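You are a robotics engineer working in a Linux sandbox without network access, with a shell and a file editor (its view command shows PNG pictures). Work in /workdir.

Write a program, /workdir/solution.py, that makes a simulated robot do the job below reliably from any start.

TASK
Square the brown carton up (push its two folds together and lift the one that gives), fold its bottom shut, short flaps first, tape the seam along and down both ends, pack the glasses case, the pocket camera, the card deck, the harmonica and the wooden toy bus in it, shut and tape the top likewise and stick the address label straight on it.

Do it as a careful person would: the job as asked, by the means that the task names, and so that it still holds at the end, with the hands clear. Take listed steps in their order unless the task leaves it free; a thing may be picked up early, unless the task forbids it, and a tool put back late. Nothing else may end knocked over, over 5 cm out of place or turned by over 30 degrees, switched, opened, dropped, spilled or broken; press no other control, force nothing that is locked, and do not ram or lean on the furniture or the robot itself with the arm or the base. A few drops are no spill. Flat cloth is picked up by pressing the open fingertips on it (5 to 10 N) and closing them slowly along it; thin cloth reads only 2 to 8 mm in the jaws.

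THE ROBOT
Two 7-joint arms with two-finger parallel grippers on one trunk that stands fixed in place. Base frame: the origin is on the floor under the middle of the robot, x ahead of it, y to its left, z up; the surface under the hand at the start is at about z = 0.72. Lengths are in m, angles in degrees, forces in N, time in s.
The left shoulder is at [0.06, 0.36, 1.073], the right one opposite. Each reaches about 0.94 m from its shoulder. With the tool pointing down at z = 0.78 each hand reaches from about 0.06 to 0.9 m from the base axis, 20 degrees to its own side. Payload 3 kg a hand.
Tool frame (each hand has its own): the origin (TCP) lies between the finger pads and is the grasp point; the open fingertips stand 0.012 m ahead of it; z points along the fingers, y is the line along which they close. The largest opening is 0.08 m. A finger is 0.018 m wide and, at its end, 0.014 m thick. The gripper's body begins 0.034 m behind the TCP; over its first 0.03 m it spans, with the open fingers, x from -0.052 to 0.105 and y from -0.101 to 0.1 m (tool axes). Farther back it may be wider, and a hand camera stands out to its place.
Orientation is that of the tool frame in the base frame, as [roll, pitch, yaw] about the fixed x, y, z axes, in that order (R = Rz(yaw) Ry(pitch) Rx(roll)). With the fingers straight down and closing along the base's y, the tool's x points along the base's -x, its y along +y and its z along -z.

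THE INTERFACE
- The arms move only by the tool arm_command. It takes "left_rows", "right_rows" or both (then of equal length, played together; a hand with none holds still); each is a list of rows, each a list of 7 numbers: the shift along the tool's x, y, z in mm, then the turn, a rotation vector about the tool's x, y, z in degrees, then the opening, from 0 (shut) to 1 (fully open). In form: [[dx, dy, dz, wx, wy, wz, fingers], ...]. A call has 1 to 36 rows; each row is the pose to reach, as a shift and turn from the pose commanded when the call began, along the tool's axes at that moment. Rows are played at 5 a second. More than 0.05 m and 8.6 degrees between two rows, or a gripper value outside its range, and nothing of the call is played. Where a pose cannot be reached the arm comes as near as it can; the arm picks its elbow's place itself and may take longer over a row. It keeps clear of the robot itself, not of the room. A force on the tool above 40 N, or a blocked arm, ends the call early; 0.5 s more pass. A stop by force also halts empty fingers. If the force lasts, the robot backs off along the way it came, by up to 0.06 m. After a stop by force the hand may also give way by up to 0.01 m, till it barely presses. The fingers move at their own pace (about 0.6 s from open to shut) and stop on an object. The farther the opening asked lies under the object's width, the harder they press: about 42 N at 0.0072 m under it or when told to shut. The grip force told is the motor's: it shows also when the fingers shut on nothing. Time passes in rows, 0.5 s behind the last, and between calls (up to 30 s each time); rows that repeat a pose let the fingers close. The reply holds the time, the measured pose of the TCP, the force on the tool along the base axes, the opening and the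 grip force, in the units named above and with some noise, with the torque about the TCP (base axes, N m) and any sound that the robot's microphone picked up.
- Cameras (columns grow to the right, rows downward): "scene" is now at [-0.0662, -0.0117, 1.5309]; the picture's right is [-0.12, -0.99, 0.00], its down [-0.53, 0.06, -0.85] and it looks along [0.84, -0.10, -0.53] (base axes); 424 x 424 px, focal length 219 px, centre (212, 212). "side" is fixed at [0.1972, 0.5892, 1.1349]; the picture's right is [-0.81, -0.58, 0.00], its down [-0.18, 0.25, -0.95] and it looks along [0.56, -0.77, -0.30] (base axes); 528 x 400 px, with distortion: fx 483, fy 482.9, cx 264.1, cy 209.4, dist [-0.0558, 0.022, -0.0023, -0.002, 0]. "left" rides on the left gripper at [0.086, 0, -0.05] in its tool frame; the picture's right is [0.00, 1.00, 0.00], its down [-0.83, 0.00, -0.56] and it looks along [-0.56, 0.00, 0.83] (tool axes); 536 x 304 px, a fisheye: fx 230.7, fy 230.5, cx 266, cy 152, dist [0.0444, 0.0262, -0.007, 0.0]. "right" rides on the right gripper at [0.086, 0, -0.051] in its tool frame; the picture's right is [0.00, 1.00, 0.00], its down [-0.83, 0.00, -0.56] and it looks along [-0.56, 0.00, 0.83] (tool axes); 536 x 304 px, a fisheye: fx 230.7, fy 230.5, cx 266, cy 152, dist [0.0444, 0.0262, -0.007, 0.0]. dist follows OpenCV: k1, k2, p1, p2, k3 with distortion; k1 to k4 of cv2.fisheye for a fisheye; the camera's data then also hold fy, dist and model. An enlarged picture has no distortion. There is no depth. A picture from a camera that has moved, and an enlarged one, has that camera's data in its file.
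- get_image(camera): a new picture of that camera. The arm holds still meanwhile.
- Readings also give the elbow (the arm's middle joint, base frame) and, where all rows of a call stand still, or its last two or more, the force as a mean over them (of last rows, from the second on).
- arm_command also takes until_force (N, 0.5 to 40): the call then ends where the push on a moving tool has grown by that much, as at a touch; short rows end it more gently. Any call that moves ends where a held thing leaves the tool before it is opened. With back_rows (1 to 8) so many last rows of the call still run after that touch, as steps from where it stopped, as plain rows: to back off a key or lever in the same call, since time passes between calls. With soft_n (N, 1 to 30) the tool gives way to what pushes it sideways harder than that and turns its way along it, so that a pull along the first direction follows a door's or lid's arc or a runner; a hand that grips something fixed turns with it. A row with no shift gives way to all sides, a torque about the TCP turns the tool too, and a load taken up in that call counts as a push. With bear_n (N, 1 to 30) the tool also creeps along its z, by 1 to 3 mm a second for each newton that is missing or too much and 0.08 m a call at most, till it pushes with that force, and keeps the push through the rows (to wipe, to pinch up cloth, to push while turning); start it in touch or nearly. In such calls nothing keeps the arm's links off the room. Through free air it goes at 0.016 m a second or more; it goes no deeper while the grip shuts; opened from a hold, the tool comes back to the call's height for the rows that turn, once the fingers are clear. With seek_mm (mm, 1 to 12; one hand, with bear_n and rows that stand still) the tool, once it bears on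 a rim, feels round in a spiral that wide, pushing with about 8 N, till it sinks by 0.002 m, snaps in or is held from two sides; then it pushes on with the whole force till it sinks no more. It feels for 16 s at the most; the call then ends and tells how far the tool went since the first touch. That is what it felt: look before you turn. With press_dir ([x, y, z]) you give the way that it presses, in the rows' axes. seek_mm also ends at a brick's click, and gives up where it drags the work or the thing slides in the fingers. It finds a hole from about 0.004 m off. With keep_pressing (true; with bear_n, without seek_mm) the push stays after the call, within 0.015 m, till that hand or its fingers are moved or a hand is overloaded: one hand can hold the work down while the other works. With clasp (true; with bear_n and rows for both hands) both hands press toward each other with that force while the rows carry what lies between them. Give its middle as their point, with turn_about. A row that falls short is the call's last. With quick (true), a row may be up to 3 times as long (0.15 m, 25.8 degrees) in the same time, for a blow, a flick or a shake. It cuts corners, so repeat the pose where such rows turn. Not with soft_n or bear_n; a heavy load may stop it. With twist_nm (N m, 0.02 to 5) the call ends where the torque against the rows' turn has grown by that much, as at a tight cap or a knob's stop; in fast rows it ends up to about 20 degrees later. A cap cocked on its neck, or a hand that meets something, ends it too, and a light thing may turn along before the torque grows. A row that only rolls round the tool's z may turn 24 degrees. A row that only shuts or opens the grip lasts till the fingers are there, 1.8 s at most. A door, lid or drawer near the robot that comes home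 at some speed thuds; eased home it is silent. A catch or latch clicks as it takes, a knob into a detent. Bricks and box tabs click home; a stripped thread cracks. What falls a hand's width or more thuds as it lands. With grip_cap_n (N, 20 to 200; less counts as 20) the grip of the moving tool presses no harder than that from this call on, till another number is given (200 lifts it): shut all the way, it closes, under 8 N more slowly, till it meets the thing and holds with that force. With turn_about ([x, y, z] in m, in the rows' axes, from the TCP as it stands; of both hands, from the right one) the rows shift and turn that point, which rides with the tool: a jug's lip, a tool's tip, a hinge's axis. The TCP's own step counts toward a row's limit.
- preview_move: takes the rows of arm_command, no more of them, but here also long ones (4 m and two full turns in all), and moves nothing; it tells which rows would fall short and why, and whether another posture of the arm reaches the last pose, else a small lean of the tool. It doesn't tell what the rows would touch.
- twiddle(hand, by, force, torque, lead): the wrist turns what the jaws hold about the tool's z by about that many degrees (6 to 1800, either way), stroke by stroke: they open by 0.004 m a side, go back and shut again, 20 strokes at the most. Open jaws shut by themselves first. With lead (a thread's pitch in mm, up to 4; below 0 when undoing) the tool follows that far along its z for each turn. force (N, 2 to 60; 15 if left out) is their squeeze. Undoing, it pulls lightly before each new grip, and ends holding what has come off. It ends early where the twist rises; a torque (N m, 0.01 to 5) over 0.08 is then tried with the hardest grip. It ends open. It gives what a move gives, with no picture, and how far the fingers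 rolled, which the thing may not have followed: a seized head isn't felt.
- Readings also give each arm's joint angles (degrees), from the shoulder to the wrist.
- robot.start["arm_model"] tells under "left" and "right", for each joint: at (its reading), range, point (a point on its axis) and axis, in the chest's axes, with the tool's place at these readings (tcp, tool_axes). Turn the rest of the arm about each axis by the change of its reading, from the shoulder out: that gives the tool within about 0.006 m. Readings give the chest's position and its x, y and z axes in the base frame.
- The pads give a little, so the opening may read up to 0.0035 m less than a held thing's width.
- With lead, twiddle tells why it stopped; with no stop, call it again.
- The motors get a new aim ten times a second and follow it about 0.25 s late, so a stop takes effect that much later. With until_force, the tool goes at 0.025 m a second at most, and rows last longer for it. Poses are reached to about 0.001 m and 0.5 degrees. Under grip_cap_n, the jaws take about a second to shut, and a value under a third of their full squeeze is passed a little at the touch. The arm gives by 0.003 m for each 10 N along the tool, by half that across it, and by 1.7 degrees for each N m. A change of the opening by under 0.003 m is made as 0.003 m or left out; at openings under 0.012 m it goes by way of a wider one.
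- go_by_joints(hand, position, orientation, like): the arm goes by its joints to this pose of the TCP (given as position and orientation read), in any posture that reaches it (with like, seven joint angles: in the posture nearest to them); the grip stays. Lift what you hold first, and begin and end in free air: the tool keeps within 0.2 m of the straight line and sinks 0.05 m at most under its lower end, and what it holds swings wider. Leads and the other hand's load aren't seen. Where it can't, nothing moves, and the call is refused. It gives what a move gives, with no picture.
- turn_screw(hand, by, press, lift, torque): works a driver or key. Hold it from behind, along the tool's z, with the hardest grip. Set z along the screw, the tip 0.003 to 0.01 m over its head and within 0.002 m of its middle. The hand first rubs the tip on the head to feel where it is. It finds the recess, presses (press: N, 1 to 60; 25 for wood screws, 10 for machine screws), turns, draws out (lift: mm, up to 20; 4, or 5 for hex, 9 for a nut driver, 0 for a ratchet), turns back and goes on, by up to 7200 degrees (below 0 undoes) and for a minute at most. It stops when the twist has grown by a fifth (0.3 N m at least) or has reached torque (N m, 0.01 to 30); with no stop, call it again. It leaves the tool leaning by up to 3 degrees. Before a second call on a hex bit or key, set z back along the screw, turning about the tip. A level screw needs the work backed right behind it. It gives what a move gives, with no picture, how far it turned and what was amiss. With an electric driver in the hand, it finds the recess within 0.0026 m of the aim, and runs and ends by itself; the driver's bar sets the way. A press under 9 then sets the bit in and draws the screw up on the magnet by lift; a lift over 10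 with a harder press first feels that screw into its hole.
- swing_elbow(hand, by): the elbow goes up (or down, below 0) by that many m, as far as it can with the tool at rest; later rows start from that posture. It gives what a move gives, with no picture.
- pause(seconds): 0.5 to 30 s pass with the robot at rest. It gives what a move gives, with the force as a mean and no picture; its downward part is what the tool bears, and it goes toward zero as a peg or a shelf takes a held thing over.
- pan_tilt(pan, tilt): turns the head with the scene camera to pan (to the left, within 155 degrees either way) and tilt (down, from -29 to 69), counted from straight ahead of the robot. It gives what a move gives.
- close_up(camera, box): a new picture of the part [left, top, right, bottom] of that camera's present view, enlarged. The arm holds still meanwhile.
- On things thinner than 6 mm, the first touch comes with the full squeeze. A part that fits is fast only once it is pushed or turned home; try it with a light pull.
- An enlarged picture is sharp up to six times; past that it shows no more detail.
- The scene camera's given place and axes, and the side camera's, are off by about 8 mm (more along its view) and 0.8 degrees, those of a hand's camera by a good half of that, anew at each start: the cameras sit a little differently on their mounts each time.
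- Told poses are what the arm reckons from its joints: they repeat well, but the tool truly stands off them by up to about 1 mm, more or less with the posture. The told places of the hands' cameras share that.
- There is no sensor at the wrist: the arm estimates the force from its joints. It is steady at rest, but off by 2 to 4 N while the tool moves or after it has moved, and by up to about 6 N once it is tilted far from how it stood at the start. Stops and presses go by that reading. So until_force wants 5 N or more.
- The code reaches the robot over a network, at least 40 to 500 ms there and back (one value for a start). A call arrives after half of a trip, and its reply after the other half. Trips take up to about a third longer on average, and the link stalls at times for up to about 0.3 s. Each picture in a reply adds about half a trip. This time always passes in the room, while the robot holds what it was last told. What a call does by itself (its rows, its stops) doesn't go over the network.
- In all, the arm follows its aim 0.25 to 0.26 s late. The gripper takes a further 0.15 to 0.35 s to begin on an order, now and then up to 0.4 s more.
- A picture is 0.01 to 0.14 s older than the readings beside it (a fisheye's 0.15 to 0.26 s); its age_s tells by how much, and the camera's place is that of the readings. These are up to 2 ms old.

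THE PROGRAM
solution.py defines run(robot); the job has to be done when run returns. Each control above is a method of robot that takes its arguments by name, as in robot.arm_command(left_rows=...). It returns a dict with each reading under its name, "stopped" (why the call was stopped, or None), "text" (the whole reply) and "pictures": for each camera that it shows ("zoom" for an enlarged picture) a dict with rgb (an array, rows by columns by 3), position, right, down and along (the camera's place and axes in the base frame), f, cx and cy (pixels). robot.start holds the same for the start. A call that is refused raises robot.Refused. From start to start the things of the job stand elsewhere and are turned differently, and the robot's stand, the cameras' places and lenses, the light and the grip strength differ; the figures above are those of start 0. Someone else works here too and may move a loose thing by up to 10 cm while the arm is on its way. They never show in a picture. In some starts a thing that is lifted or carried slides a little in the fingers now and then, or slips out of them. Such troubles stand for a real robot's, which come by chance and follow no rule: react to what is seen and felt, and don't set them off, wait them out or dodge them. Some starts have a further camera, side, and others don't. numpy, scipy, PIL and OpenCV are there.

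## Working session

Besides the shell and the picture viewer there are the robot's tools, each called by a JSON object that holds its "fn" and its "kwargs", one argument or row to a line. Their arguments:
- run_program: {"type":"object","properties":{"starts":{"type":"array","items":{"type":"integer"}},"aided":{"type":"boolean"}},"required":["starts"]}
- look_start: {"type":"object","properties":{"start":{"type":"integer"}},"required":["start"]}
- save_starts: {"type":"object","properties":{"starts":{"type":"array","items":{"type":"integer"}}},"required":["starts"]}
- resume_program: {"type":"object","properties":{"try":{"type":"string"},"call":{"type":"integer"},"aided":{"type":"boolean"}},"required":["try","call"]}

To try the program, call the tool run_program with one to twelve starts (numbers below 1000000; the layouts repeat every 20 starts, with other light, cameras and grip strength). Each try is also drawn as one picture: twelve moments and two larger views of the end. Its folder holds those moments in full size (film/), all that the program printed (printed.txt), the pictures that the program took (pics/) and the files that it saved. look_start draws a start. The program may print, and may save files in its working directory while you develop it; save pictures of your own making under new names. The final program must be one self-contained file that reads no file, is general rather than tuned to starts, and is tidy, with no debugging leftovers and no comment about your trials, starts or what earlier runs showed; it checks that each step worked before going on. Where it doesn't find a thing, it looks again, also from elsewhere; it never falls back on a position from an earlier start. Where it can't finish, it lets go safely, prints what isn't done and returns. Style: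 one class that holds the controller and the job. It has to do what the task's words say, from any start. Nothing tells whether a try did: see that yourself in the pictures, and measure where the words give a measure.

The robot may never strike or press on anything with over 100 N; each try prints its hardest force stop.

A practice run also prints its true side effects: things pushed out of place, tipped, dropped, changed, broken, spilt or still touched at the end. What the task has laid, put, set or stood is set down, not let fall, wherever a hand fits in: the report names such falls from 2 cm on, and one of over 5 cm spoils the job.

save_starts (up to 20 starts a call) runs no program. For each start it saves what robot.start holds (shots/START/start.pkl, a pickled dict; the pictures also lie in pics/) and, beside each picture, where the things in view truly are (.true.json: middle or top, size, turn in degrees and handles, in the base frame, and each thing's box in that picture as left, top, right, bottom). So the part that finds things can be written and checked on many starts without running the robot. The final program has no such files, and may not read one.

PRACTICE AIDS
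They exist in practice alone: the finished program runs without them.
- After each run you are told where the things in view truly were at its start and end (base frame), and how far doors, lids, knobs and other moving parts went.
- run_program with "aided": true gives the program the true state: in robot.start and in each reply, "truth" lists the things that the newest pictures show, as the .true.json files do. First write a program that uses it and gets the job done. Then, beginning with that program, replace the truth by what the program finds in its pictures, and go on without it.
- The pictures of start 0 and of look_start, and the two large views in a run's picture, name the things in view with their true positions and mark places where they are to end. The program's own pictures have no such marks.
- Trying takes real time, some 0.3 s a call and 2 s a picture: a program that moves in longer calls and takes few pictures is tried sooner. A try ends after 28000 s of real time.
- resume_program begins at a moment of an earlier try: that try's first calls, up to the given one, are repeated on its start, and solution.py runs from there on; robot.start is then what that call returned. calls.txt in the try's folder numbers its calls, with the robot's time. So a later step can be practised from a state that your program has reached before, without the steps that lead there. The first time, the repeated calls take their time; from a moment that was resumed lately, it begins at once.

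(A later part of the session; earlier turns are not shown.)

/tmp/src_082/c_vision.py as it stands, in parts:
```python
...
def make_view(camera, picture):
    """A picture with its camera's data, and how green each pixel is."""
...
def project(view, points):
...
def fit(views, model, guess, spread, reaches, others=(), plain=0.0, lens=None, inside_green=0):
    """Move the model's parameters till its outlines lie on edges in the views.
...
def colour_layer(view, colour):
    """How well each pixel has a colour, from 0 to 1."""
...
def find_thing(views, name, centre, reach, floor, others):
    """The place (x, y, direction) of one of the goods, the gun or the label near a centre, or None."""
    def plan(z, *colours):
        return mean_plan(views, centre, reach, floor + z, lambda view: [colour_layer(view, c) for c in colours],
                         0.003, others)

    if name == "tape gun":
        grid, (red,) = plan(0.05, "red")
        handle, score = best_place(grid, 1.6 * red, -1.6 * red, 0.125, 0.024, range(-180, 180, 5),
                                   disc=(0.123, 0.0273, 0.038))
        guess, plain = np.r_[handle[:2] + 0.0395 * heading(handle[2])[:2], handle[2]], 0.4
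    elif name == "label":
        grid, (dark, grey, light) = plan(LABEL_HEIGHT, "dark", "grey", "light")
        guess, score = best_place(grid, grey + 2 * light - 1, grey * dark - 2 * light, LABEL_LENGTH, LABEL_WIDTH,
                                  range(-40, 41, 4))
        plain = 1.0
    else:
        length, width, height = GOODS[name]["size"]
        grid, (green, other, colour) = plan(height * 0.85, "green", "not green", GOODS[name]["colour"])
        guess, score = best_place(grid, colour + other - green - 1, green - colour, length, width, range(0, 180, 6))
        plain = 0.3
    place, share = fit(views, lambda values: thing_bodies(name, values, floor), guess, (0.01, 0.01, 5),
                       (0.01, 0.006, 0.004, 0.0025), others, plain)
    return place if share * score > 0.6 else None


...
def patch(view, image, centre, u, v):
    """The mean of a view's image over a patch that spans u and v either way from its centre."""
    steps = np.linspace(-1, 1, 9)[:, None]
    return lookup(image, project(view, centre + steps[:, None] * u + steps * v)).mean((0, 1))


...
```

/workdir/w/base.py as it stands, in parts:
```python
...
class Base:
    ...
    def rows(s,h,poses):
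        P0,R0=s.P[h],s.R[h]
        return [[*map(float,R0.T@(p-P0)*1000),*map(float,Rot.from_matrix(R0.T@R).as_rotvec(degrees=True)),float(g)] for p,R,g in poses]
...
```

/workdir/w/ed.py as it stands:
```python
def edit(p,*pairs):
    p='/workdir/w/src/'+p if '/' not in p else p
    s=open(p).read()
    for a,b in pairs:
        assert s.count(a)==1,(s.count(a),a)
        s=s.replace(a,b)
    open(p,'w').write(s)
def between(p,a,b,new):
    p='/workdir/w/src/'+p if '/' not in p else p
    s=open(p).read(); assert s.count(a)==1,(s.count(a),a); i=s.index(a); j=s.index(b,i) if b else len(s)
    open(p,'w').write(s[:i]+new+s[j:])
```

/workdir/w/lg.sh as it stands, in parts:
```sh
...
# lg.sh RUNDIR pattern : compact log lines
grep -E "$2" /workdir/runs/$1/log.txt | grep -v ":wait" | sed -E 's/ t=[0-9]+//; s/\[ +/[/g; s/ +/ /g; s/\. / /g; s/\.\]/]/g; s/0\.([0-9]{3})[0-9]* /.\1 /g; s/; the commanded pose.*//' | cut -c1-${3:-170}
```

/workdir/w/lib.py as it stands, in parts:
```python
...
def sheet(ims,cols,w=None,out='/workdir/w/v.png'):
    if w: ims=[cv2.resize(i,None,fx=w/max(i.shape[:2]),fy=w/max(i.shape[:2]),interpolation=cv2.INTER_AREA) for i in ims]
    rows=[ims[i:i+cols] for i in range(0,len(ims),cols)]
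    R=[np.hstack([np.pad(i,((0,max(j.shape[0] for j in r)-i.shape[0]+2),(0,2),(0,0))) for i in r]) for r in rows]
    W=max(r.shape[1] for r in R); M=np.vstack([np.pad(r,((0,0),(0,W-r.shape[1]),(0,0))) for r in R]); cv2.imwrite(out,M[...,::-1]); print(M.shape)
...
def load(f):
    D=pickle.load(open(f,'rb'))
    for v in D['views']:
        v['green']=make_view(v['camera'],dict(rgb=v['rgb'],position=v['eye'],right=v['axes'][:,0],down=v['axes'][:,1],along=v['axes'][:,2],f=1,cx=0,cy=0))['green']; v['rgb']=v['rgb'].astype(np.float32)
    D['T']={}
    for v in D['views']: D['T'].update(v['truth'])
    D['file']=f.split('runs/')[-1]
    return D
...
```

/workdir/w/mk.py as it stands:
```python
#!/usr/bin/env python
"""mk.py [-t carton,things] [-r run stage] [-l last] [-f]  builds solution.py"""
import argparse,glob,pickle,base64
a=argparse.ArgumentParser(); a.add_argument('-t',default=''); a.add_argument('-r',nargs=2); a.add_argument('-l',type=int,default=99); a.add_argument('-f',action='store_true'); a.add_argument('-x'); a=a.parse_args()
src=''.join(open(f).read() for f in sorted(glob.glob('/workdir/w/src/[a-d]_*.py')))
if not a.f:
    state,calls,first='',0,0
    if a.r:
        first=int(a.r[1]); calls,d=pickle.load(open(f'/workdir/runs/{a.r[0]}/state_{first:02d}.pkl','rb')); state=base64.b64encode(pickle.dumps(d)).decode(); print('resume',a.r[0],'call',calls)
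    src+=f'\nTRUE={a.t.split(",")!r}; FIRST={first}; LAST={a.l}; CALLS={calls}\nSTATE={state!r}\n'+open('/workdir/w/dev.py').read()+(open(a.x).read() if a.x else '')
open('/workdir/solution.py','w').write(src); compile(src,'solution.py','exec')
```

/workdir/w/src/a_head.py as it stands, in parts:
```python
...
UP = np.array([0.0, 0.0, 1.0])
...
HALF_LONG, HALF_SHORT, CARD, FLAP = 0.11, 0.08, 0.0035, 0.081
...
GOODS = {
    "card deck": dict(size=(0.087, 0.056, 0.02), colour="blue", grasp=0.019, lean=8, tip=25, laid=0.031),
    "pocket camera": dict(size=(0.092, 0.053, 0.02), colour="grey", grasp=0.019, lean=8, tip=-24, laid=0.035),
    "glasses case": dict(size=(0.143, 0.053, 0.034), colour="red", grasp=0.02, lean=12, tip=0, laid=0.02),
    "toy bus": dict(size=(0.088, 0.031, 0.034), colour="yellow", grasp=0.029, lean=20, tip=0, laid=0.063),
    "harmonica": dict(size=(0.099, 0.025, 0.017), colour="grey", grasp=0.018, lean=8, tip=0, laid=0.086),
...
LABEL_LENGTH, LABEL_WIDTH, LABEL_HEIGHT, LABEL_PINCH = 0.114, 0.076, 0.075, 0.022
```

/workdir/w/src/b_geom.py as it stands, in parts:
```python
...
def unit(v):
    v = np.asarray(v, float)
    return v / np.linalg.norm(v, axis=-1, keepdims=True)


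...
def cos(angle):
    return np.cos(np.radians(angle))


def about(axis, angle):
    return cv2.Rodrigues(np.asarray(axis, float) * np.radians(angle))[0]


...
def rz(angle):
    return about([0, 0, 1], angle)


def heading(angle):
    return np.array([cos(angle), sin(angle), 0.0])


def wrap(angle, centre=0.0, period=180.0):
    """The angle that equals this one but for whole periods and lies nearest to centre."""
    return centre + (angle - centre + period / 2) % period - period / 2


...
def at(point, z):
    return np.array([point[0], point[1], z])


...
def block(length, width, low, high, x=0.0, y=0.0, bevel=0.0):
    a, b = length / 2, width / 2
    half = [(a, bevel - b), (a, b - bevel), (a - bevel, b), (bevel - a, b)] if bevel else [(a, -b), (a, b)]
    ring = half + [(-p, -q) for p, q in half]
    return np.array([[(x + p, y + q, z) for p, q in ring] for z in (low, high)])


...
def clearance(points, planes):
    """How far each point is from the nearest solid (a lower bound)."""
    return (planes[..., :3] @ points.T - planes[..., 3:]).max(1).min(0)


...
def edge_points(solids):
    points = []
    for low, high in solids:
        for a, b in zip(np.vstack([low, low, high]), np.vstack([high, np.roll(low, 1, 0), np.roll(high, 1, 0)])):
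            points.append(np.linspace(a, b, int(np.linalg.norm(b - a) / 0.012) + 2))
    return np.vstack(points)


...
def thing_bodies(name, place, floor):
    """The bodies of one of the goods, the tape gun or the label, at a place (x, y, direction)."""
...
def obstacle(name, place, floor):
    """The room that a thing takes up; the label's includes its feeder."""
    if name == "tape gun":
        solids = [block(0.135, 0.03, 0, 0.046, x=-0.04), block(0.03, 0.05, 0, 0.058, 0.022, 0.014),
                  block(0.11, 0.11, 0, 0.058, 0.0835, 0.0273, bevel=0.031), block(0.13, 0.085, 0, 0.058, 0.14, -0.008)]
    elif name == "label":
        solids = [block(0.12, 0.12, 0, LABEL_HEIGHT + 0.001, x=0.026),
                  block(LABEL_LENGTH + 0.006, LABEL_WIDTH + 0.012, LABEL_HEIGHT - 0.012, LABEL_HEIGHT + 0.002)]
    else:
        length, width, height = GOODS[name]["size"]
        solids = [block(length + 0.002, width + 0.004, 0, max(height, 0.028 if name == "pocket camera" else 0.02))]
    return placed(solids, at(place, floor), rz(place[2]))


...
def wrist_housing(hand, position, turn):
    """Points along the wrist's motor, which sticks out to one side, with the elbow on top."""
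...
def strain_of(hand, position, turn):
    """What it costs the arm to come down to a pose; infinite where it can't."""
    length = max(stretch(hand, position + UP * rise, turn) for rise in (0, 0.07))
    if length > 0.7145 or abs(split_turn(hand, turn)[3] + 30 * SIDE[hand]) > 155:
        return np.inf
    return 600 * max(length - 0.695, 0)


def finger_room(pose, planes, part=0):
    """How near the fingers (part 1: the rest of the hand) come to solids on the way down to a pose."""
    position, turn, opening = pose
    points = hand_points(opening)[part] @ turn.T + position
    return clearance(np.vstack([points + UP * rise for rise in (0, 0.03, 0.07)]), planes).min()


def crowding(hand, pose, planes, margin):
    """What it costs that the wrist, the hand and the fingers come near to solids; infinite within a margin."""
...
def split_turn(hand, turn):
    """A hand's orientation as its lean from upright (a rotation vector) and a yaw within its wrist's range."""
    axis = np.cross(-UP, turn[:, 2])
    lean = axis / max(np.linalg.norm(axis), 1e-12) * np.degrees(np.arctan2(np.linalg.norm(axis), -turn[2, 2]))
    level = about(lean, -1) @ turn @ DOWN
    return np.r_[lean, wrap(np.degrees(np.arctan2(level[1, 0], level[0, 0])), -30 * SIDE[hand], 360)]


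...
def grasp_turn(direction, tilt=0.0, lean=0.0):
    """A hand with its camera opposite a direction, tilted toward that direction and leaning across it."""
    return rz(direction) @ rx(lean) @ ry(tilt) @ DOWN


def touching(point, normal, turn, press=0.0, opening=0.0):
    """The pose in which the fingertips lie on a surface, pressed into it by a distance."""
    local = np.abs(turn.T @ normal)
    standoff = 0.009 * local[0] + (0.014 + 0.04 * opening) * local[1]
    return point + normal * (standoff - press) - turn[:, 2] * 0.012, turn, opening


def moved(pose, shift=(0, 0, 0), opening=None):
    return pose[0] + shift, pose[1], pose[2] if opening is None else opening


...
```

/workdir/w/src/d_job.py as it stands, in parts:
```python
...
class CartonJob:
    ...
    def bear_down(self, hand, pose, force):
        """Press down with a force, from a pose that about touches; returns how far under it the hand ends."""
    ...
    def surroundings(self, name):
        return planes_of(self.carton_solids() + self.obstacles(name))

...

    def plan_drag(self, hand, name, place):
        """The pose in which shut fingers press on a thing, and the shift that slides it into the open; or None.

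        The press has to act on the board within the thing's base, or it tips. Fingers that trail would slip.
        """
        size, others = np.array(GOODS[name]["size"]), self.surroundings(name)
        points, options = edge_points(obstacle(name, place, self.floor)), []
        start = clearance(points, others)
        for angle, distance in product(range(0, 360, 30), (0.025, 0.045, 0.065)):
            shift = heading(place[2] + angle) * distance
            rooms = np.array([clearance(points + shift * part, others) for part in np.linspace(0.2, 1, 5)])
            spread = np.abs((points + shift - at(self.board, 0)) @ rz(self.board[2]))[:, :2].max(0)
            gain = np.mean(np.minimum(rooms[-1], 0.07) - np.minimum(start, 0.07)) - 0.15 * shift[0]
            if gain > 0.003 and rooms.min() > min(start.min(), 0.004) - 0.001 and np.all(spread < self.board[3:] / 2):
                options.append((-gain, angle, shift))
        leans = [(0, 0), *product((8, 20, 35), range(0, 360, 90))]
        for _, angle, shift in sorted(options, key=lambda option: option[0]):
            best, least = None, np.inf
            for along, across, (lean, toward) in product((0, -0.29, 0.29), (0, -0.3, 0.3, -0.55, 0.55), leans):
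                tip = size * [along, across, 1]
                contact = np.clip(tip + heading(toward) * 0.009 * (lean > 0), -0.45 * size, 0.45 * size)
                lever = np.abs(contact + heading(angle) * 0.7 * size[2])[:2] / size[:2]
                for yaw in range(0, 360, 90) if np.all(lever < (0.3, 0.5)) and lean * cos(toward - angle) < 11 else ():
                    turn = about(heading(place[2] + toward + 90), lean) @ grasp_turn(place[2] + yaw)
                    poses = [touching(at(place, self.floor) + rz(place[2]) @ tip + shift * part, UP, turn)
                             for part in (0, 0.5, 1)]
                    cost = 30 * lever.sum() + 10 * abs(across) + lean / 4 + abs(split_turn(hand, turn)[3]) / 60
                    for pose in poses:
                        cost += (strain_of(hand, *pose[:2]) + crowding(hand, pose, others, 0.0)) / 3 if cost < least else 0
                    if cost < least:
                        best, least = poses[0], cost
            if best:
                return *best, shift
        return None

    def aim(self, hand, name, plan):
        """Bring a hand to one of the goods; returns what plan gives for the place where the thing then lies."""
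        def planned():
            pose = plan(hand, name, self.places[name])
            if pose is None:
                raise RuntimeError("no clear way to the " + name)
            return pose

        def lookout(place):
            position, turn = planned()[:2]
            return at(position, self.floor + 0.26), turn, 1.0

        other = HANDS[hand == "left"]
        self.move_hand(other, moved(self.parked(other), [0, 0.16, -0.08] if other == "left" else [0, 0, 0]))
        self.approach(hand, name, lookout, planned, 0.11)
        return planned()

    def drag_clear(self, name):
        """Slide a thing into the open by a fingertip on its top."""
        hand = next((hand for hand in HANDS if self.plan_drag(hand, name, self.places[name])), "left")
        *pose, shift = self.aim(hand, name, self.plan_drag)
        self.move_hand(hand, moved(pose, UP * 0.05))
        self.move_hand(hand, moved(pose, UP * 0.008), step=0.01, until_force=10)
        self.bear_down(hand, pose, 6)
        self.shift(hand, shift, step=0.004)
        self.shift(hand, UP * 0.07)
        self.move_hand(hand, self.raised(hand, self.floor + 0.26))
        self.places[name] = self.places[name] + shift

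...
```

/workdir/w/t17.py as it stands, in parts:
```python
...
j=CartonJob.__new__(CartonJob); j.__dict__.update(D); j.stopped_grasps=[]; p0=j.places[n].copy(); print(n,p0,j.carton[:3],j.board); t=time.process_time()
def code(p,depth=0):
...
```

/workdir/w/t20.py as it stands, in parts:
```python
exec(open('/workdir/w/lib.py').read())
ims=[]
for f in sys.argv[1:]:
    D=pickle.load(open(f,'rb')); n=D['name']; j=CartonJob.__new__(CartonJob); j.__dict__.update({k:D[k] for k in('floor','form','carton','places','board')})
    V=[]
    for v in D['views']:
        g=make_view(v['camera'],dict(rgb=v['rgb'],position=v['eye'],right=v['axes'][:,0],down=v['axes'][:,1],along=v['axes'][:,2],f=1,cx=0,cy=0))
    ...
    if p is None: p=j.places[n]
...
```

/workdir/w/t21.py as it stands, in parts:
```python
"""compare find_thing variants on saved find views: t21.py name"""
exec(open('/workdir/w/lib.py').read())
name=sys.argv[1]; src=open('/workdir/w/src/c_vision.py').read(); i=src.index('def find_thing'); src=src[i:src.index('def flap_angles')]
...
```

```bash
cd /workdir; cat > /tmp/e3.py <<'EOF'
import sys; sys.path.insert(0,'/workdir/w')
from ed import *
edit('b_geom.py',("""        solids = [block(0.12, 0.12, 0, LABEL_HEIGHT + 0.001, x=0.026),
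                  block(LABEL_LENGTH + 0.006, LABEL_WIDTH + 0.012, LABEL_HEIGHT - 0.012, LABEL_HEIGHT + 0.002)]
""","""        overhang = ((-0.059, 0.001), (-0.059, -0.001), (-0.048, -0.012), (0, -0.012), (0, 0.001))
        solids = [block(0.12, 0.12, 0, LABEL_HEIGHT + 0.001, x=0.026),
                  np.array([[(x, y, LABEL_HEIGHT + z) for x, z in overhang] for y in (-0.044, 0.044)])]
"""))
edit('d_job.py',("product(range(0, 360, 30), (0.025, 0.045, 0.065))","product(range(0, 360, 15), (0.025, 0.045, 0.065))"),
("tip + heading(toward) * 0.009 * (lean > 0)","tip + heading(toward if lean else angle + 180) * 0.008"),
("crowding(hand, pose, others, 0.0)) / 3","crowding(hand, pose, others, -0.001)) / 3"),
("""            if pose is None:
                raise RuntimeError("no clear way to the " + name)""","""            if pose is None:
                del self.places[name]
                raise RuntimeError("no clear way to the " + name)"""))
EOF
python /tmp/e3.py
cat > w/t18.py <<'EOF'
exec(open('/workdir/w/t17.py').read().split("R=np.arange")[0])
for x,y,a in [(.7644,-.4674,90.5),(.7615,-.4666,84.3),(.765,-.466,96),(.768,-.45,90),(.768,-.48,87),(.76,-.44,95),(.75,-.45,85),(.765,-.40,90)]:
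    DR=[]; t=time.process_time(); print(x,y,a,code(np.array([x,y,a])),'%.0fs'%(time.process_time()-t))
    for d in DR: print('    ',*d)
EOF
export OMP_NUM_THREADS=1; (timeout 550 python w/t18.py 082_start18 13 "toy bus" > /tmp/m1.txt 2>&1 &  python w/t20.py $(ls runs/084_start18/*find* | head -1); wait); cat /tmp/m1.txt
```

```text
toy bus None [ 0.6674 -0.4886  1.0348]
(383, 602, 3)
toy bus [ 0.7644 -0.4674 90.5551] [ 0.6883 -0.2272 91.6249] [ 0.738  -0.2018 -0.8851  0.3772  0.9394]
0.7644 -0.4674 90.5 ddP 12s
     [ 0.764 -0.467 90.5  ] right [-0.012  0.043] [ 0. -0.  0.  0.] [-0.009 -0.026  0.046]
     [ 0.752 -0.424 90.5  ] right [-0.063 -0.017] [ 0. -0.  0. 90.] [0.009 0.026 0.046]
0.7615 -0.4666 84.3 dddP 21s
     [ 0.762 -0.467 84.3  ] right [-0.007  0.044] [ 0. -0.  0. -6.] [-0.012 -0.024  0.046]
     [ 0.754 -0.422 84.3  ] right [-0.016 -0.042] [ 0. -0.  0. 84.] [-0.009  0.001  0.046]
     [ 0.738 -0.464 84.3  ] right [-0.065  0.006] [ 0. -0.  0. -6.] [ 0.009 -0.001  0.046]
0.765 -0.466 96 dX 14s
     [ 0.765 -0.466 96.   ] right [-0.005  0.045] [ 1. -8.  0.  6.] [-0.016 -0.027  0.047]
0.768 -0.45 90 dX 12s
     [ 0.768 -0.45  90.   ] right [0.    0.025] [-0. -8.  0.  0.] [-0.019 -0.026  0.047]
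0.768 -0.48 87 ddP 8s
     [ 0.768 -0.48  87.   ] right [-0.009  0.044] [ 0. -0.  0. -3.] [-0.011 -0.025  0.046]
     [ 0.759 -0.436 87.   ] right [-0.064 -0.014] [ 0. -0.  0. 87.] [0.001 0.025 0.046]
0.76 -0.44 95 dP 4s
     [ 0.76 -0.44 95.  ] right [-0.065 -0.006] [ 0. -0.  0. 95.] [0.007 0.026 0.046]
0.75 -0.45 85 dP 5s
     [ 0.75 -0.45 85.  ] right [-0.064 -0.011] [ 0. -0.  0. -5.] [0.    0.    0.046]
0.765 -0.4 90 dr 12s
     [ 0.765 -0.4   90.   ] right [-0.056 -0.033] [ 0. -0.  0. 90.] [0.    0.    0.046]
```

```bash
cd /workdir; cat > w/t19.py <<'EOF'
exec(open('/workdir/w/t17.py').read().split("R=np.arange")[0])
name=n; self=j
for place in (np.array([.768,-.425,90]),np.array([.76,-.421,96])):
  size, others = np.array(GOODS[name]["size"]), self.surroundings(name)
  for along,across in ((.29,-.3),(.29,-.55),(0,0)):
    for lean,yaw in ((0,0),(8,0)):
        turn=about(heading(place[2]+180),lean)@grasp_turn(place[2]+yaw)
        for sh in (0,-.045):
            pose=touching(at(place,j.floor)+rz(place[2])@(size*[along,across,1])+[sh,0,0],UP,turn)
            print(along,across,lean,sh,np.round([clearance(wrist_housing('right',*pose[:2]),others).min(),finger_room(pose,others),finger_room(pose,others,1)],4))
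EOF
export OMP_NUM_THREADS=1; python w/t19.py 082_start18 13 "toy bus" | head -14; sed 's/^ims=\[\]/ims=[]; s=open("\/workdir\/w\/src\/c_vision.py").read(); exec(s[s.index("def find_thing"):s.index("def flap_angles")].replace("    return place if","    print(guess,place,share,score)\\n    return place if"))/' w/t20.py > /tmp/t20b.py; python /tmp/t20b.py $(ls runs/084_start18/*find* | head -1)
```

```text
toy bus [ 0.7644 -0.4674 90.5551] [ 0.6883 -0.2272 91.6249] [ 0.738  -0.2018 -0.8851  0.3772  0.9394]
0.29 -0.3 0 0 [ 0.0764 -0.0016  0.004 ]
0.29 -0.3 0 -0.045 [0.0764 0.0138 0.004 ]
0.29 -0.3 8 0 [ 0.0647 -0.0016  0.0047]
0.29 -0.3 8 -0.045 [0.0647 0.0148 0.0057]
0.29 -0.55 0 0 [ 0.0764 -0.0015  0.004 ]
0.29 -0.55 0 -0.045 [0.0764 0.0139 0.004 ]
0.29 -0.55 8 0 [ 0.0647 -0.0015  0.0046]
0.29 -0.55 8 -0.045 [0.0647 0.0138 0.0057]
0 0 0 0 [ 0.0766 -0.006   0.004 ]
0 0 0 -0.045 [0.0766 0.0186 0.004 ]
0 0 8 0 [ 0.0652 -0.0049  0.0063]
0 0 8 -0.045 [0.0652 0.0222 0.0112]
0.29 -0.3 0 0 [0.0764 0.0054 0.0007]
[ 0.7574 -0.4624 84.    ] [ 0.7618 -0.4665 84.6755] 0.6 0.9500921964645386
toy bus None [ 0.6674 -0.4886  1.0348]
(383, 602, 3)
```

```bash
cd /workdir; cat > /tmp/e4.py <<'EOF'
import sys; sys.path.insert(0,'/workdir/w')
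from ed import *
edit('c_vision.py',("""    place, share = fit(views, lambda values: thing_bodies(name, values, floor), guess, (0.01, 0.01, 5),
                       (0.01, 0.006, 0.004, 0.0025), others, plain)
""","""    starts = [(guess, (0.01, 0.006, 0.004, 0.0025))]
    if np.linalg.norm(guess[:2] - centre[:2]) < 0.015 and abs(wrap(guess[2] - centre[2])) < 12:
        starts.append((np.r_[centre[:2], wrap(centre[2], guess[2])], (0.004, 0.003, 0.0025)))
    place, share = max((fit(views, lambda values: thing_bodies(name, values, floor), start, (0.01, 0.01, 5), reaches,
                            others, plain) for start, reaches in starts), key=lambda result: result[1])
"""))
between('d_job.py','        leans = [(0, 0), *product((8','            if best:','''        leans = [(0, 0), *product((8, 20, 35), range(0, 360, 90))]
        tips = [size * [along, across, 1] for along in (0, -0.2, 0.2, -0.32, 0.32) for across in (0, -0.3, 0.3, -0.55, 0.55)]
        for _, angle, shift in sorted(options, key=lambda option: option[0]):
            best, least = None, np.inf
            for tip in tips:
                lever = np.abs(tip + heading(angle) * 0.7 * size[2])[:2]
                if np.any(lever - 0.008 > size[:2] * (0.24, 0.5)):
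                    continue
                top = at(place, self.floor) + rz(place[2]) @ tip
                for (lean, toward), yaw in product(leans, range(0, 360, 90)):
                    turn = about(heading(place[2] + toward + 90), lean) @ grasp_turn(place[2] + yaw)
                    cost = 600 * lever.sum() + lean / 4 + abs(split_turn(hand, turn)[3]) / 60
                    for part in (0, 0.5, 1):
                        if cost < least and lean * cos(toward - angle) < 11:
                            pose = touching(top + shift * (1 - part), UP, turn)
                            cost += (strain_of(hand, *pose[:2]) + crowding(hand, pose, others, -0.001)) / 3
                            if part == 1 and cost < least:
                                best, least = pose, cost
''')
EOF
python /tmp/e4.py; export OMP_NUM_THREADS=1; (timeout 550 python w/t18.py 082_start18 13 "toy bus" > /tmp/m1.txt 2>&1 &  timeout 550 python w/t21.py "toy bus"; wait); cat /tmp/m1.txt
```

```text
081_start8/v046_ 13 1 [ 0.7  0.8 -0.4  0.5  4.1 -0.5  0.4  0.7 -0.1]
081_start8/v051_ 13 1 [-0.4  1.   0.4 -0.4  1.   0.2 -0.7  3.5 -0.7]
081_start8/v066_ 13 1 [-0.5  0.1 -0.  -0.6  3.8  0.  -0.7  3.7 -0. ]
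082_start6/v046_ 13 1 [-0.  -1.5 -0.   0.  -4.5 -0.1 -0.1 -1.4 -0. ]
082_start6/v049_ 13 2 [ 0.4 -3.7 -0.5  0.3 -3.6 -0.6  0.4 -3.5 -0.6]
82 rms [0.88 1.36 0.39 0.89 1.66 0.52 0.9  1.48 0.48] nan [0 0 0]
toy bus [ 0.7644 -0.4674 90.5551] [ 0.6883 -0.2272 91.6249] [ 0.738  -0.2018 -0.8851  0.3772  0.9394]
0.7644 -0.4674 90.5 ddP 40s
     [ 0.764 -0.467 90.5  ] right [-0.033  0.056] [ 8.  0. -0.  0.] [-0.009 -0.03   0.048]
     [ 0.731 -0.411 90.5  ] right [-0.056 -0.033] [ 0. -0.  0. 90.] [0.017 0.    0.046]
0.7615 -0.4666 84.3 ddP 46s
     [ 0.762 -0.467 84.3  ] right [-0.019  0.041] [ 0. -0.  0. -6.] [-0.012 -0.027  0.046]
     [ 0.743 -0.426 84.3  ] right [-0.059 -0.027] [ 0. -0.  0. 84.] [0.019 0.016 0.046]
0.765 -0.466 96 ddP 33s
     [ 0.765 -0.466 96.   ] right [-0.026  0.036] [ 1. -8.  0.  6.] [-0.008 -0.029  0.047]
     [ 0.739 -0.43  96.   ] right [-0.061 -0.023] [ 0. -0.  0.  6.] [ 0.011 -0.017  0.046]
0.768 -0.45 90 ddP 41s
     [ 0.768 -0.45  90.   ] right [-0.012  0.043] [ 0. -0.  0.  0.] [-0.017 -0.028  0.046]
     [ 0.756 -0.407 90.   ] right [-0.056 -0.033] [-0. -8.  0. 90.] [0.008 0.    0.048]
0.768 -0.48 87 ddP 31s
     [ 0.768 -0.48  87.   ] right [-0.03   0.058] [ 0. -0.  0. -3.] [-0.011 -0.028  0.046]
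     [ 0.738 -0.422 87.   ] right [-0.058 -0.03 ] [ 0. -0.  0. 87.] [0.018 0.017 0.046]
0.76 -0.44 95 dP 13s
     [ 0.76 -0.44 95.  ] right [-0.065 -0.006] [ 1. -8.  0. 95.] [0.005 0.029 0.048]
0.75 -0.45 85 dP 16s
     [ 0.75 -0.45 85.  ] right [-0.064 -0.011] [ 0. -0.  0. -5.] [0.    0.    0.046]
0.765 -0.4 90 dr 15s
     [ 0.765 -0.4   90.   ] right [-0.056 -0.033] [-0. -8.  0. 90.] [-0.002  0.     0.048]
```

```bash
cd /workdir; cat > /tmp/e5.py <<'EOF'
import sys; sys.path.insert(0,'/workdir/w')
from ed import *
between('d_job.py','    def plan_drag(','    def aim(','''    def ways_out(self, name, place, others):
        """The shifts that give a thing more room on the board, the best first."""
        points, options = edge_points(obstacle(name, place, self.floor)), []
        start = clearance(points, others)
        for angle, distance in product(range(0, 360, 15), (0.025, 0.045, 0.065)):
            shift = heading(place[2] + angle) * distance
            rooms = np.array([clearance(points + shift * part, others) for part in np.linspace(0.2, 1, 5)])
            spread = np.abs((points + shift - at(self.board, 0)) @ rz(self.board[2]))[:, :2].max(0)
            gain = np.mean(np.minimum(rooms[-1], 0.07) - np.minimum(start, 0.07)) - 0.15 * shift[0]
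            if gain > 0.003 and rooms.min() > min(start.min(), 0.004) - 0.001 and np.all(spread < self.board[3:] / 2):
                options.append((gain, shift))
        return [shift for _, shift in sorted(options, key=lambda option: -option[0])]

    def plan_drag(self, hand, name, place):
        """The pose in which shut fingers press on a thing and the shift that slides it into the open, or None.

        The press has to reach the board within the thing's base, or it tips. Fingers that trail would slip.
        """
        size, axes, others = np.array(GOODS[name]["size"]), rz(place[2]), self.surroundings(name)
        turns = [about(heading(place[2] + toward), lean) @ grasp_turn(place[2] + yaw) for yaw in range(0, 360, 90)
                 for lean, toward in [(0, 0), *product((8, 20, 35), range(0, 360, 90))]]
        costs = [np.abs(split_turn(hand, turn)) @ [0.25, 0.25, 0, 0.015] for turn in turns]
        for shift in self.ways_out(name, place, others):
            best, least = None, np.inf
            for tip in size * list(product((0, -0.2, 0.2, -0.32, 0.32), (0, -0.3, 0.3, -0.55, 0.55), [1])):
                lever = np.abs(tip + unit(shift) @ axes * 0.7 * size[2])[:2]
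                for turn, cost in zip(turns, costs + 600 * lever.sum()):
                    if cost < least and turn[:, 2] @ unit(shift) > -0.19 and all(lever < size[:2] * (0.24, 0.5) + 0.008):
                        pose = touching(at(place, self.floor) + axes @ tip, UP, turn)
                        for on in (moved(pose, shift * part) for part in (0, 0.5, 1) if cost < least):
                            cost += (crowding(hand, on, others, -0.001) + strain_of(hand, *on[:2])) / 3
                        if cost < least:
                            best, least = pose, cost
            if best:
                return *best, shift
        return None

''')
EOF
python /tmp/e5.py; export OMP_NUM_THREADS=1; sed -i 's/for x,y,a in \[.*\]:/for x,y,a in [(.7644,-.4674,90.5),(.765,-.466,96)]:/' w/t18.py; timeout 550 python w/t18.py 082_start18 13 "toy bus"; python w/mk.py -r 082_start18 13 -l 13
```

```text
toy bus [ 0.7644 -0.4674 90.5551] [ 0.6883 -0.2272 91.6249] [ 0.738  -0.2018 -0.8851  0.3772  0.9394]
0.7644 -0.4674 90.5 ddP 22s
     [ 0.764 -0.467 90.5  ] right [-0.033  0.056] [ 8.  0. -0.  0.] [-0.009 -0.03   0.048]
     [ 0.731 -0.411 90.5  ] right [-0.056 -0.033] [ 0. -0.  0. 90.] [0.017 0.    0.046]
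0.765 -0.466 96 ddP 17s
     [ 0.765 -0.466 96.   ] right [-0.026  0.036] [ 1. -8.  0.  6.] [-0.008 -0.029  0.047]
     [ 0.739 -0.43  96.   ] right [-0.061 -0.023] [ 0. -0.  0.  6.] [ 0.011 -0.017  0.046]
resume 082_start18 call 429
```

{"fn": "resume_program", "kwargs": {
  "try": "082_start18",
  "call": 429,
  "aided": true
}}

```text
start 18: the program ran to its end; ended at 1320 s after 90 calls; force stops 1, the hardest at 40 N; side effects: none; picture: runs/085_start18/film.png
truly, at the start (base frame, m): brown carton middle [0.711, -0.101, 0.731], turned -91.0 degrees; glasses case middle [0.879, 0.127, 0.746], turned -91.0 degrees; brown carton inside top [0.666, -0.1, 0.812], turned -91.0 degrees; pocket camera middle [0.78, 0.203, 0.743], turned -91.0 degrees; card deck middle [0.778, 0.082, 0.738], turned -91.0 degrees; harmonica middle [0.669, 0.13, 0.739], turned -91.0 degrees; wooden toy bus middle [0.696, -0.456, 0.746], turned -91.0 degrees; address label middle [0.826, -0.467, 0.804], turned -91.0 degrees; top bedroom chest drawer middle [0.15, -0.771, 1.037], slid to 0.0 (shut 0.0, open 0.313); second bedroom chest drawer middle [0.15, -0.771, 0.816], slid to 0.0 (shut 0.0, open 0.313); small soap dish middle [0.785, 0.43, 0.732], turned -90.0 degrees; brown carton left bottom flap middle [0.624, -0.07, 0.737], turned to 0.0 degrees (shut 90.0, open 0.0)
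truly, at the end (base frame, m): brown carton middle [0.607, -0.226, 0.781], turned 92.0 degrees; glasses case middle [0.688, -0.228, 0.749], turned 2.0 degrees; pocket camera middle [0.687, -0.144, 0.75], turned -179.0 degrees; card deck middle [0.691, -0.306, 0.746], turned 0.0 degrees; harmonica middle [0.669, 0.13, 0.739], turned -91.0 degrees; wooden toy bus middle [0.686, -0.228, 0.783], turned 1.0 degrees; address label middle [0.826, -0.468, 0.804], turned -91.0 degrees; brown carton right top flap middle [0.686, -0.114, 0.869], turned to 0.2 degrees (shut 90.0, open 0.0); brown carton left top flap middle [0.692, -0.338, 0.869], turned to 0.0 degrees (shut 90.0, open 0.0); brown carton right wall middle [0.686, -0.114, 0.781], turned to 92.0 degrees (shut 90.0, open 0.0); brown carton left wall middle [0.692, -0.338, 0.781], turned to 92.0 degrees (shut 90.0, open 0.0); brown carton front top flap middle [0.583, -0.226, 0.865], turned to -36.1 degrees (shut 90.0, open 0.0); brown carton back top flap middle [0.795, -0.226, 0.865], turned to -36.6 degrees (shut 90.0, open 0.0); brown carton right bottom flap middle [0.685, -0.155, 0.734], turned to 89.7 degrees (shut 90.0, open 0.0); brown carton left bottom flap middle [0.693, -0.297, 0.734], turned to 89.7 degrees (shut 90.0, open 0.0); brown carton back wall middle [0.771, -0.226, 0.781], turned to 88.0 degrees (shut 90.0, open 0.0)
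truly, parts that move: top bedroom chest drawer slides from 0 (shut) to 313 (open) mm: 0 at the start, 0 to 0 on the way, 0 at the end; second bedroom chest drawer slides from 0 (shut) to 313 (open) mm: 0 at the start, 0 to 0 on the way, 0 at the end; brown carton left bottom flap turns from 90 (shut) to 0 (open) degrees: 0 at the start, 0 to 89.8 on the way, 89.7 at the end; brown carton right top flap turns from 90 (shut) to 0 (open) degrees: 0.2 at the start, 0.2 to 0.2 on the way, 0.2 at the end; brown carton left top flap turns from 90 (shut) to 0 (open) degrees: 0 at the start, 0 to 0 on the way, 0 at the end; brown carton right wall turns from 90 (shut) to 0 (open) degrees: 92 at the start, 92 to 92 on the way, 92 at the end; brown carton front top flap turns from 90 (shut) to 0 (open) degrees: -36.1 at the start, -36.1 to -36.1 on the way, -36.1 at the end; brown carton left wall turns from 90 (shut) to 0 (open) degrees: 92 at the start, 92 to 92 on the way, 92 at the end
Trying again: stopped in row 15 (right hand): the force on the tool passed its limit at 40 N (the readings are from after the stop); the commanded pose is now the measured one
The carton is packed, taped and labelled.
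```

```bash
cd /workdir; grep -E "drag_clear|bear_down|found toy|TROUBLE|take|inside" runs/085_start18/log.txt | sed -E 's/ t=[0-9]+//; s/\[ +/[/g; s/ +/ /g' | cut -c1-175 | head -48
```

```text
 found toy bus [0.7644 -0.4664 90.001 ] ERR [-0.6 -0.4 -1. ] 
 found toy bus [0.7639 -0.4662 90.4985] ERR [-1.1 -0.2 -0.5] 
 found toy bus [0.7641 -0.4663 90.4012] ERR [-0.9 -0.3 -0.6] 
437 drag_clear |r p[0.7553 -0.4956 0.8278] F[1. -1. 2.] g0.0000 q-9,46,-4,85,14,51,-22
438 drag_clear |r p[0.7556 -0.4952 0.7858] F[1. 1. 2.] g0.0000 q-8,51,-5,83,16,48,-23
439 bear_down |r p[0.7553 -0.4951 0.7856] F[1. 1. 2.] g0.0000 T[-0.19 0.28 -0.18] q-8,51,-5,83,16,47,-23
440 bear_down |r p[0.7552 -0.4949 0.7767] F[0. 0. 3.] g0.0000 T[-0.08 0.19 -0.23] q-8,52,-4,83,16,47,-23
441 bear_down |r p[0.7554 -0.4962 0.7759] F[-1. -1. 6.] g0.0000 T[-0.01 0.29 -0.19] q-8,52,-4,83,16,47,-23
442 bear_down |r p[0.7553 -0.4967 0.7757] F[-3. -3. 8.] g0.0000 T[-0.01 0.31 -0.18] q-8,52,-5,83,16,47,-23
443 drag_clear |r p[0.7298 -0.4539 0.7754] F[1. -0. 0.] g0.0000 q-5,46,-4,93,16,41,-21 ## stopped in row 15 (right hand): the force on the tool passed its limit at 40 N (the r
 TROUBLE 13 RuntimeError('stopped in row 15 (right hand): the force on the tool passed its limit at 40 N (the readings are from after the stop); the commanded pose is now the 
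 found toy bus [0.7547 -0.4255 81.825 ] ERR [-2.3 -0.5 -0.2] 
 found toy bus [0.7553 -0.4254 81.0378] ERR [-1.7 -0.4 -1. ] 
 found toy bus [0.755 -0.4255 81.1871] ERR [-2. -0.5 -0.8] 
464 drag_clear |r p[0.767 -0.4098 0.8255] F[1. 0. 0.] g0.0000 q-7,45,3,87,-3,46,-83
465 drag_clear |r p[0.7672 -0.4101 0.7834] F[1. -0. 1.] g0.0000 q-7,50,3,86,-3,43,-83
466 bear_down |r p[0.7672 -0.4102 0.7834] F[1. -1. 1.] g0.0000 T[-0.06 0.24 -0.19] q-7,50,3,86,-3,43,-83
467 bear_down |r p[0.7679 -0.41 0.7748] F[-0. -1. 3.] g0.0000 T[-0.05 0.04 -0.09] q-7,51,3,85,-3,42,-83
468 bear_down |r p[0.7678 -0.41 0.7747] F[-2. -1. 7.] g0.0000 T[-0.07 0.12 -0.09] q-7,51,3,85,-3,42,-83
469 drag_clear |r p[0.7063 -0.434 0.7748] F[2. -0. 6.] g0.0000 q-10,42,3,102,-4,34,-85
470 drag_clear |r p[0.7058 -0.4336 0.8428] F[1. -0. 0.] g0.0000 q-10,34,4,104,-3,40,-85
471 drag_clear |r p[0.7058 -0.4339 0.9897] F[1. -1. 1.] g0.0000 q-11,21,5,101,-2,56,-86
 found toy bus [0.7051 -0.4481 82.6917] ERR [-1.9 -1.1 0.7] 
 found toy bus [0.7054 -0.4464 82.1584] ERR [-1.6 0.6 0.2] 
 found toy bus [0.7053 -0.4473 82.3966] ERR [-1.7 -0.3 0.4] 
484 take |r p[0.7058 -0.4478 0.8169] F[-1. -2. 3.] g0.0608 q-9,35,2,111,49,21,36
485 take |r p[0.7055 -0.4473 0.7616] F[-1. -0. 2.] g0.0608 q-12,42,5,108,53,17,30
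486 take |r p[0.7057 -0.4476 0.7631] F[0. 0. 5.] g0.0346 q-11,42,5,108,52,17,31
487 take |r p[0.7054 -0.448 0.821 ] F[-0. -1. -1.] g0.0322 q-9,34,1,112,49,21,36
 found toy bus [0.5883 0.0919 100.5716] ERR [-1.7 -1.1 -0.4] 
 found toy bus [0.5881 0.0928 100.5921] ERR [-1.9 -0.2 -0.4] 
 found toy bus [0.5882 0.0921 100.4357] ERR [-1.8 -0.9 -0.6] 
501 take |r p[0.5877 0.0923 0.8133] F[0. -0. 3.] g0.0610 q41,42,-2,96,26,35,98
502 take |r p[0.5882 0.091 0.7583] F[-0. 1. 2.] g0.0610 q40,49,-1,94,27,31,96
503 take |r p[0.5875 0.0922 0.7584] F[0. 0. 2.] g0.0320 q40,49,-1,94,27,31,96
504 take |r p[0.5879 0.0914 0.8183] F[1. 1. -1.] g0.0320 q41,42,-2,97,25,36,98
 inside toy bus True 0.56
```

```bash
cd /workdir; cat > /tmp/e6.py <<'EOF'
import sys; sys.path.insert(0,'/workdir/w')
from ed import *
edit('d_job.py',("""        self.bear_down(hand, pose, 6)
        self.shift(hand, shift, step=0.004)
""","""        self.bear_down(hand, pose, 5)
        with suppress(RuntimeError):
            self.shift(hand, shift, step=0.004, until_force=10)
"""))
EOF
python /tmp/e6.py
cat > w/t22.py <<'EOF'
exec(open('/workdir/w/lib.py').read())
ims=[]; rows={}
for f in sorted(glob.glob('/workdir/runs/08[12]*/v*_inside.pkl')):
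    D=pickle.load(open(f,'rb')); name=D['packed'][-1]; v=D['views'][0]
    g=make_view(v['camera'],dict(rgb=v['rgb'],position=v['eye'],right=v['axes'][:,0],down=v['axes'][:,1],along=v['axes'][:,2],f=1,cx=0,cy=0)); v=dict(v,rgb=g['rgb'],green=g['green'])
    good=GOODS[name]; along,across=heading(D['carton'][2]),heading(D['carton'][2]+90)
    height = good["size"][2] + (2 * CARD if good["tip"] else CARD + good["laid"] - good["grasp"])
    top = at(D['carton'], D['floor'] + height) - along * np.sign(good["tip"]) * 0.081
    c=patch(v,v['rgb'],top,along*.008,across*.03); ref=patch(v,v['rgb'],at(D['carton'],D['floor']+.005)+along*.025,along*.008,across*.03)
    rows.setdefault(name,[]).append('%.2f'%patch(v,colour_layer(v,good['colour']),top,along*.008,across*.03))
    if name=='pocket camera':
        print(f[14:26],c.astype(int),ref.astype(int))
        if len(ims)<6 and any(k in f for k in('start9','start10','start12','start13','start6','start4')):
            im=(255*(v['rgb']/255)**.7).astype(np.uint8)
            for a in(-1,1):
                for b in(-1,1): cv2.circle(im,tuple(project(v,top+along*.008*a+across*.03*b).astype(int).tolist()),2,(0,255,255),-1)
            ims.append(im[40:,60:480])
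for k,r in rows.items(): print(k,*r)
sheet(ims,3)
EOF
OMP_NUM_THREADS=1 python w/t22.py
```

```text
081_start22/ [26 23 17] [25 17  7]
081_start3/v [23 18 13] [24 15  7]
081_start8/v [19 14  9] [17  9  3]
082_start10/ [22 15 10] [20 11  4]
082_start12/ [26 18 12] [24 13  5]
082_start13/ [34 27 19] [35 23 12]
082_start15/ [16 13 10] [16  9  3]
082_start16/ [20 16 11] [16 10  4]
082_start18/ [24 18 12] [24 14  5]
082_start20/ [27 22 15] [30 19  8]
082_start21/ [29 24 17] [23 14  6]
082_start4/v [21 15 10] [19 10  4]
082_start6/v [22 16 10] [18 10  3]
082_start8/v [24 18 12] [21 12  4]
082_start9/v [29 21 14] [30 17  6]
card deck 0.59 0.72 0.59 0.56 0.55 0.80 0.76 0.66 0.63 0.58 0.74 0.54 0.59 0.65 0.53
pocket camera 0.53 0.34 0.17 0.09 0.03 0.14 0.60 0.48 0.18 0.19 0.27 0.31 0.18 0.26 0.00
glasses case 1.00 1.00 1.00 1.00 1.00 1.00 1.00 1.00 1.00 1.00 1.00 1.00 1.00 1.00 1.00
toy bus 1.00 0.77 0.45 0.37 0.74 0.76 0.91 0.93 0.96 0.20 0.37 0.50 0.17
harmonica 0.54 0.36 0.16 0.13 0.44 0.38 0.31 0.39 0.27 0.19 0.17 0.24 0.13
(532, 1266, 3)
```

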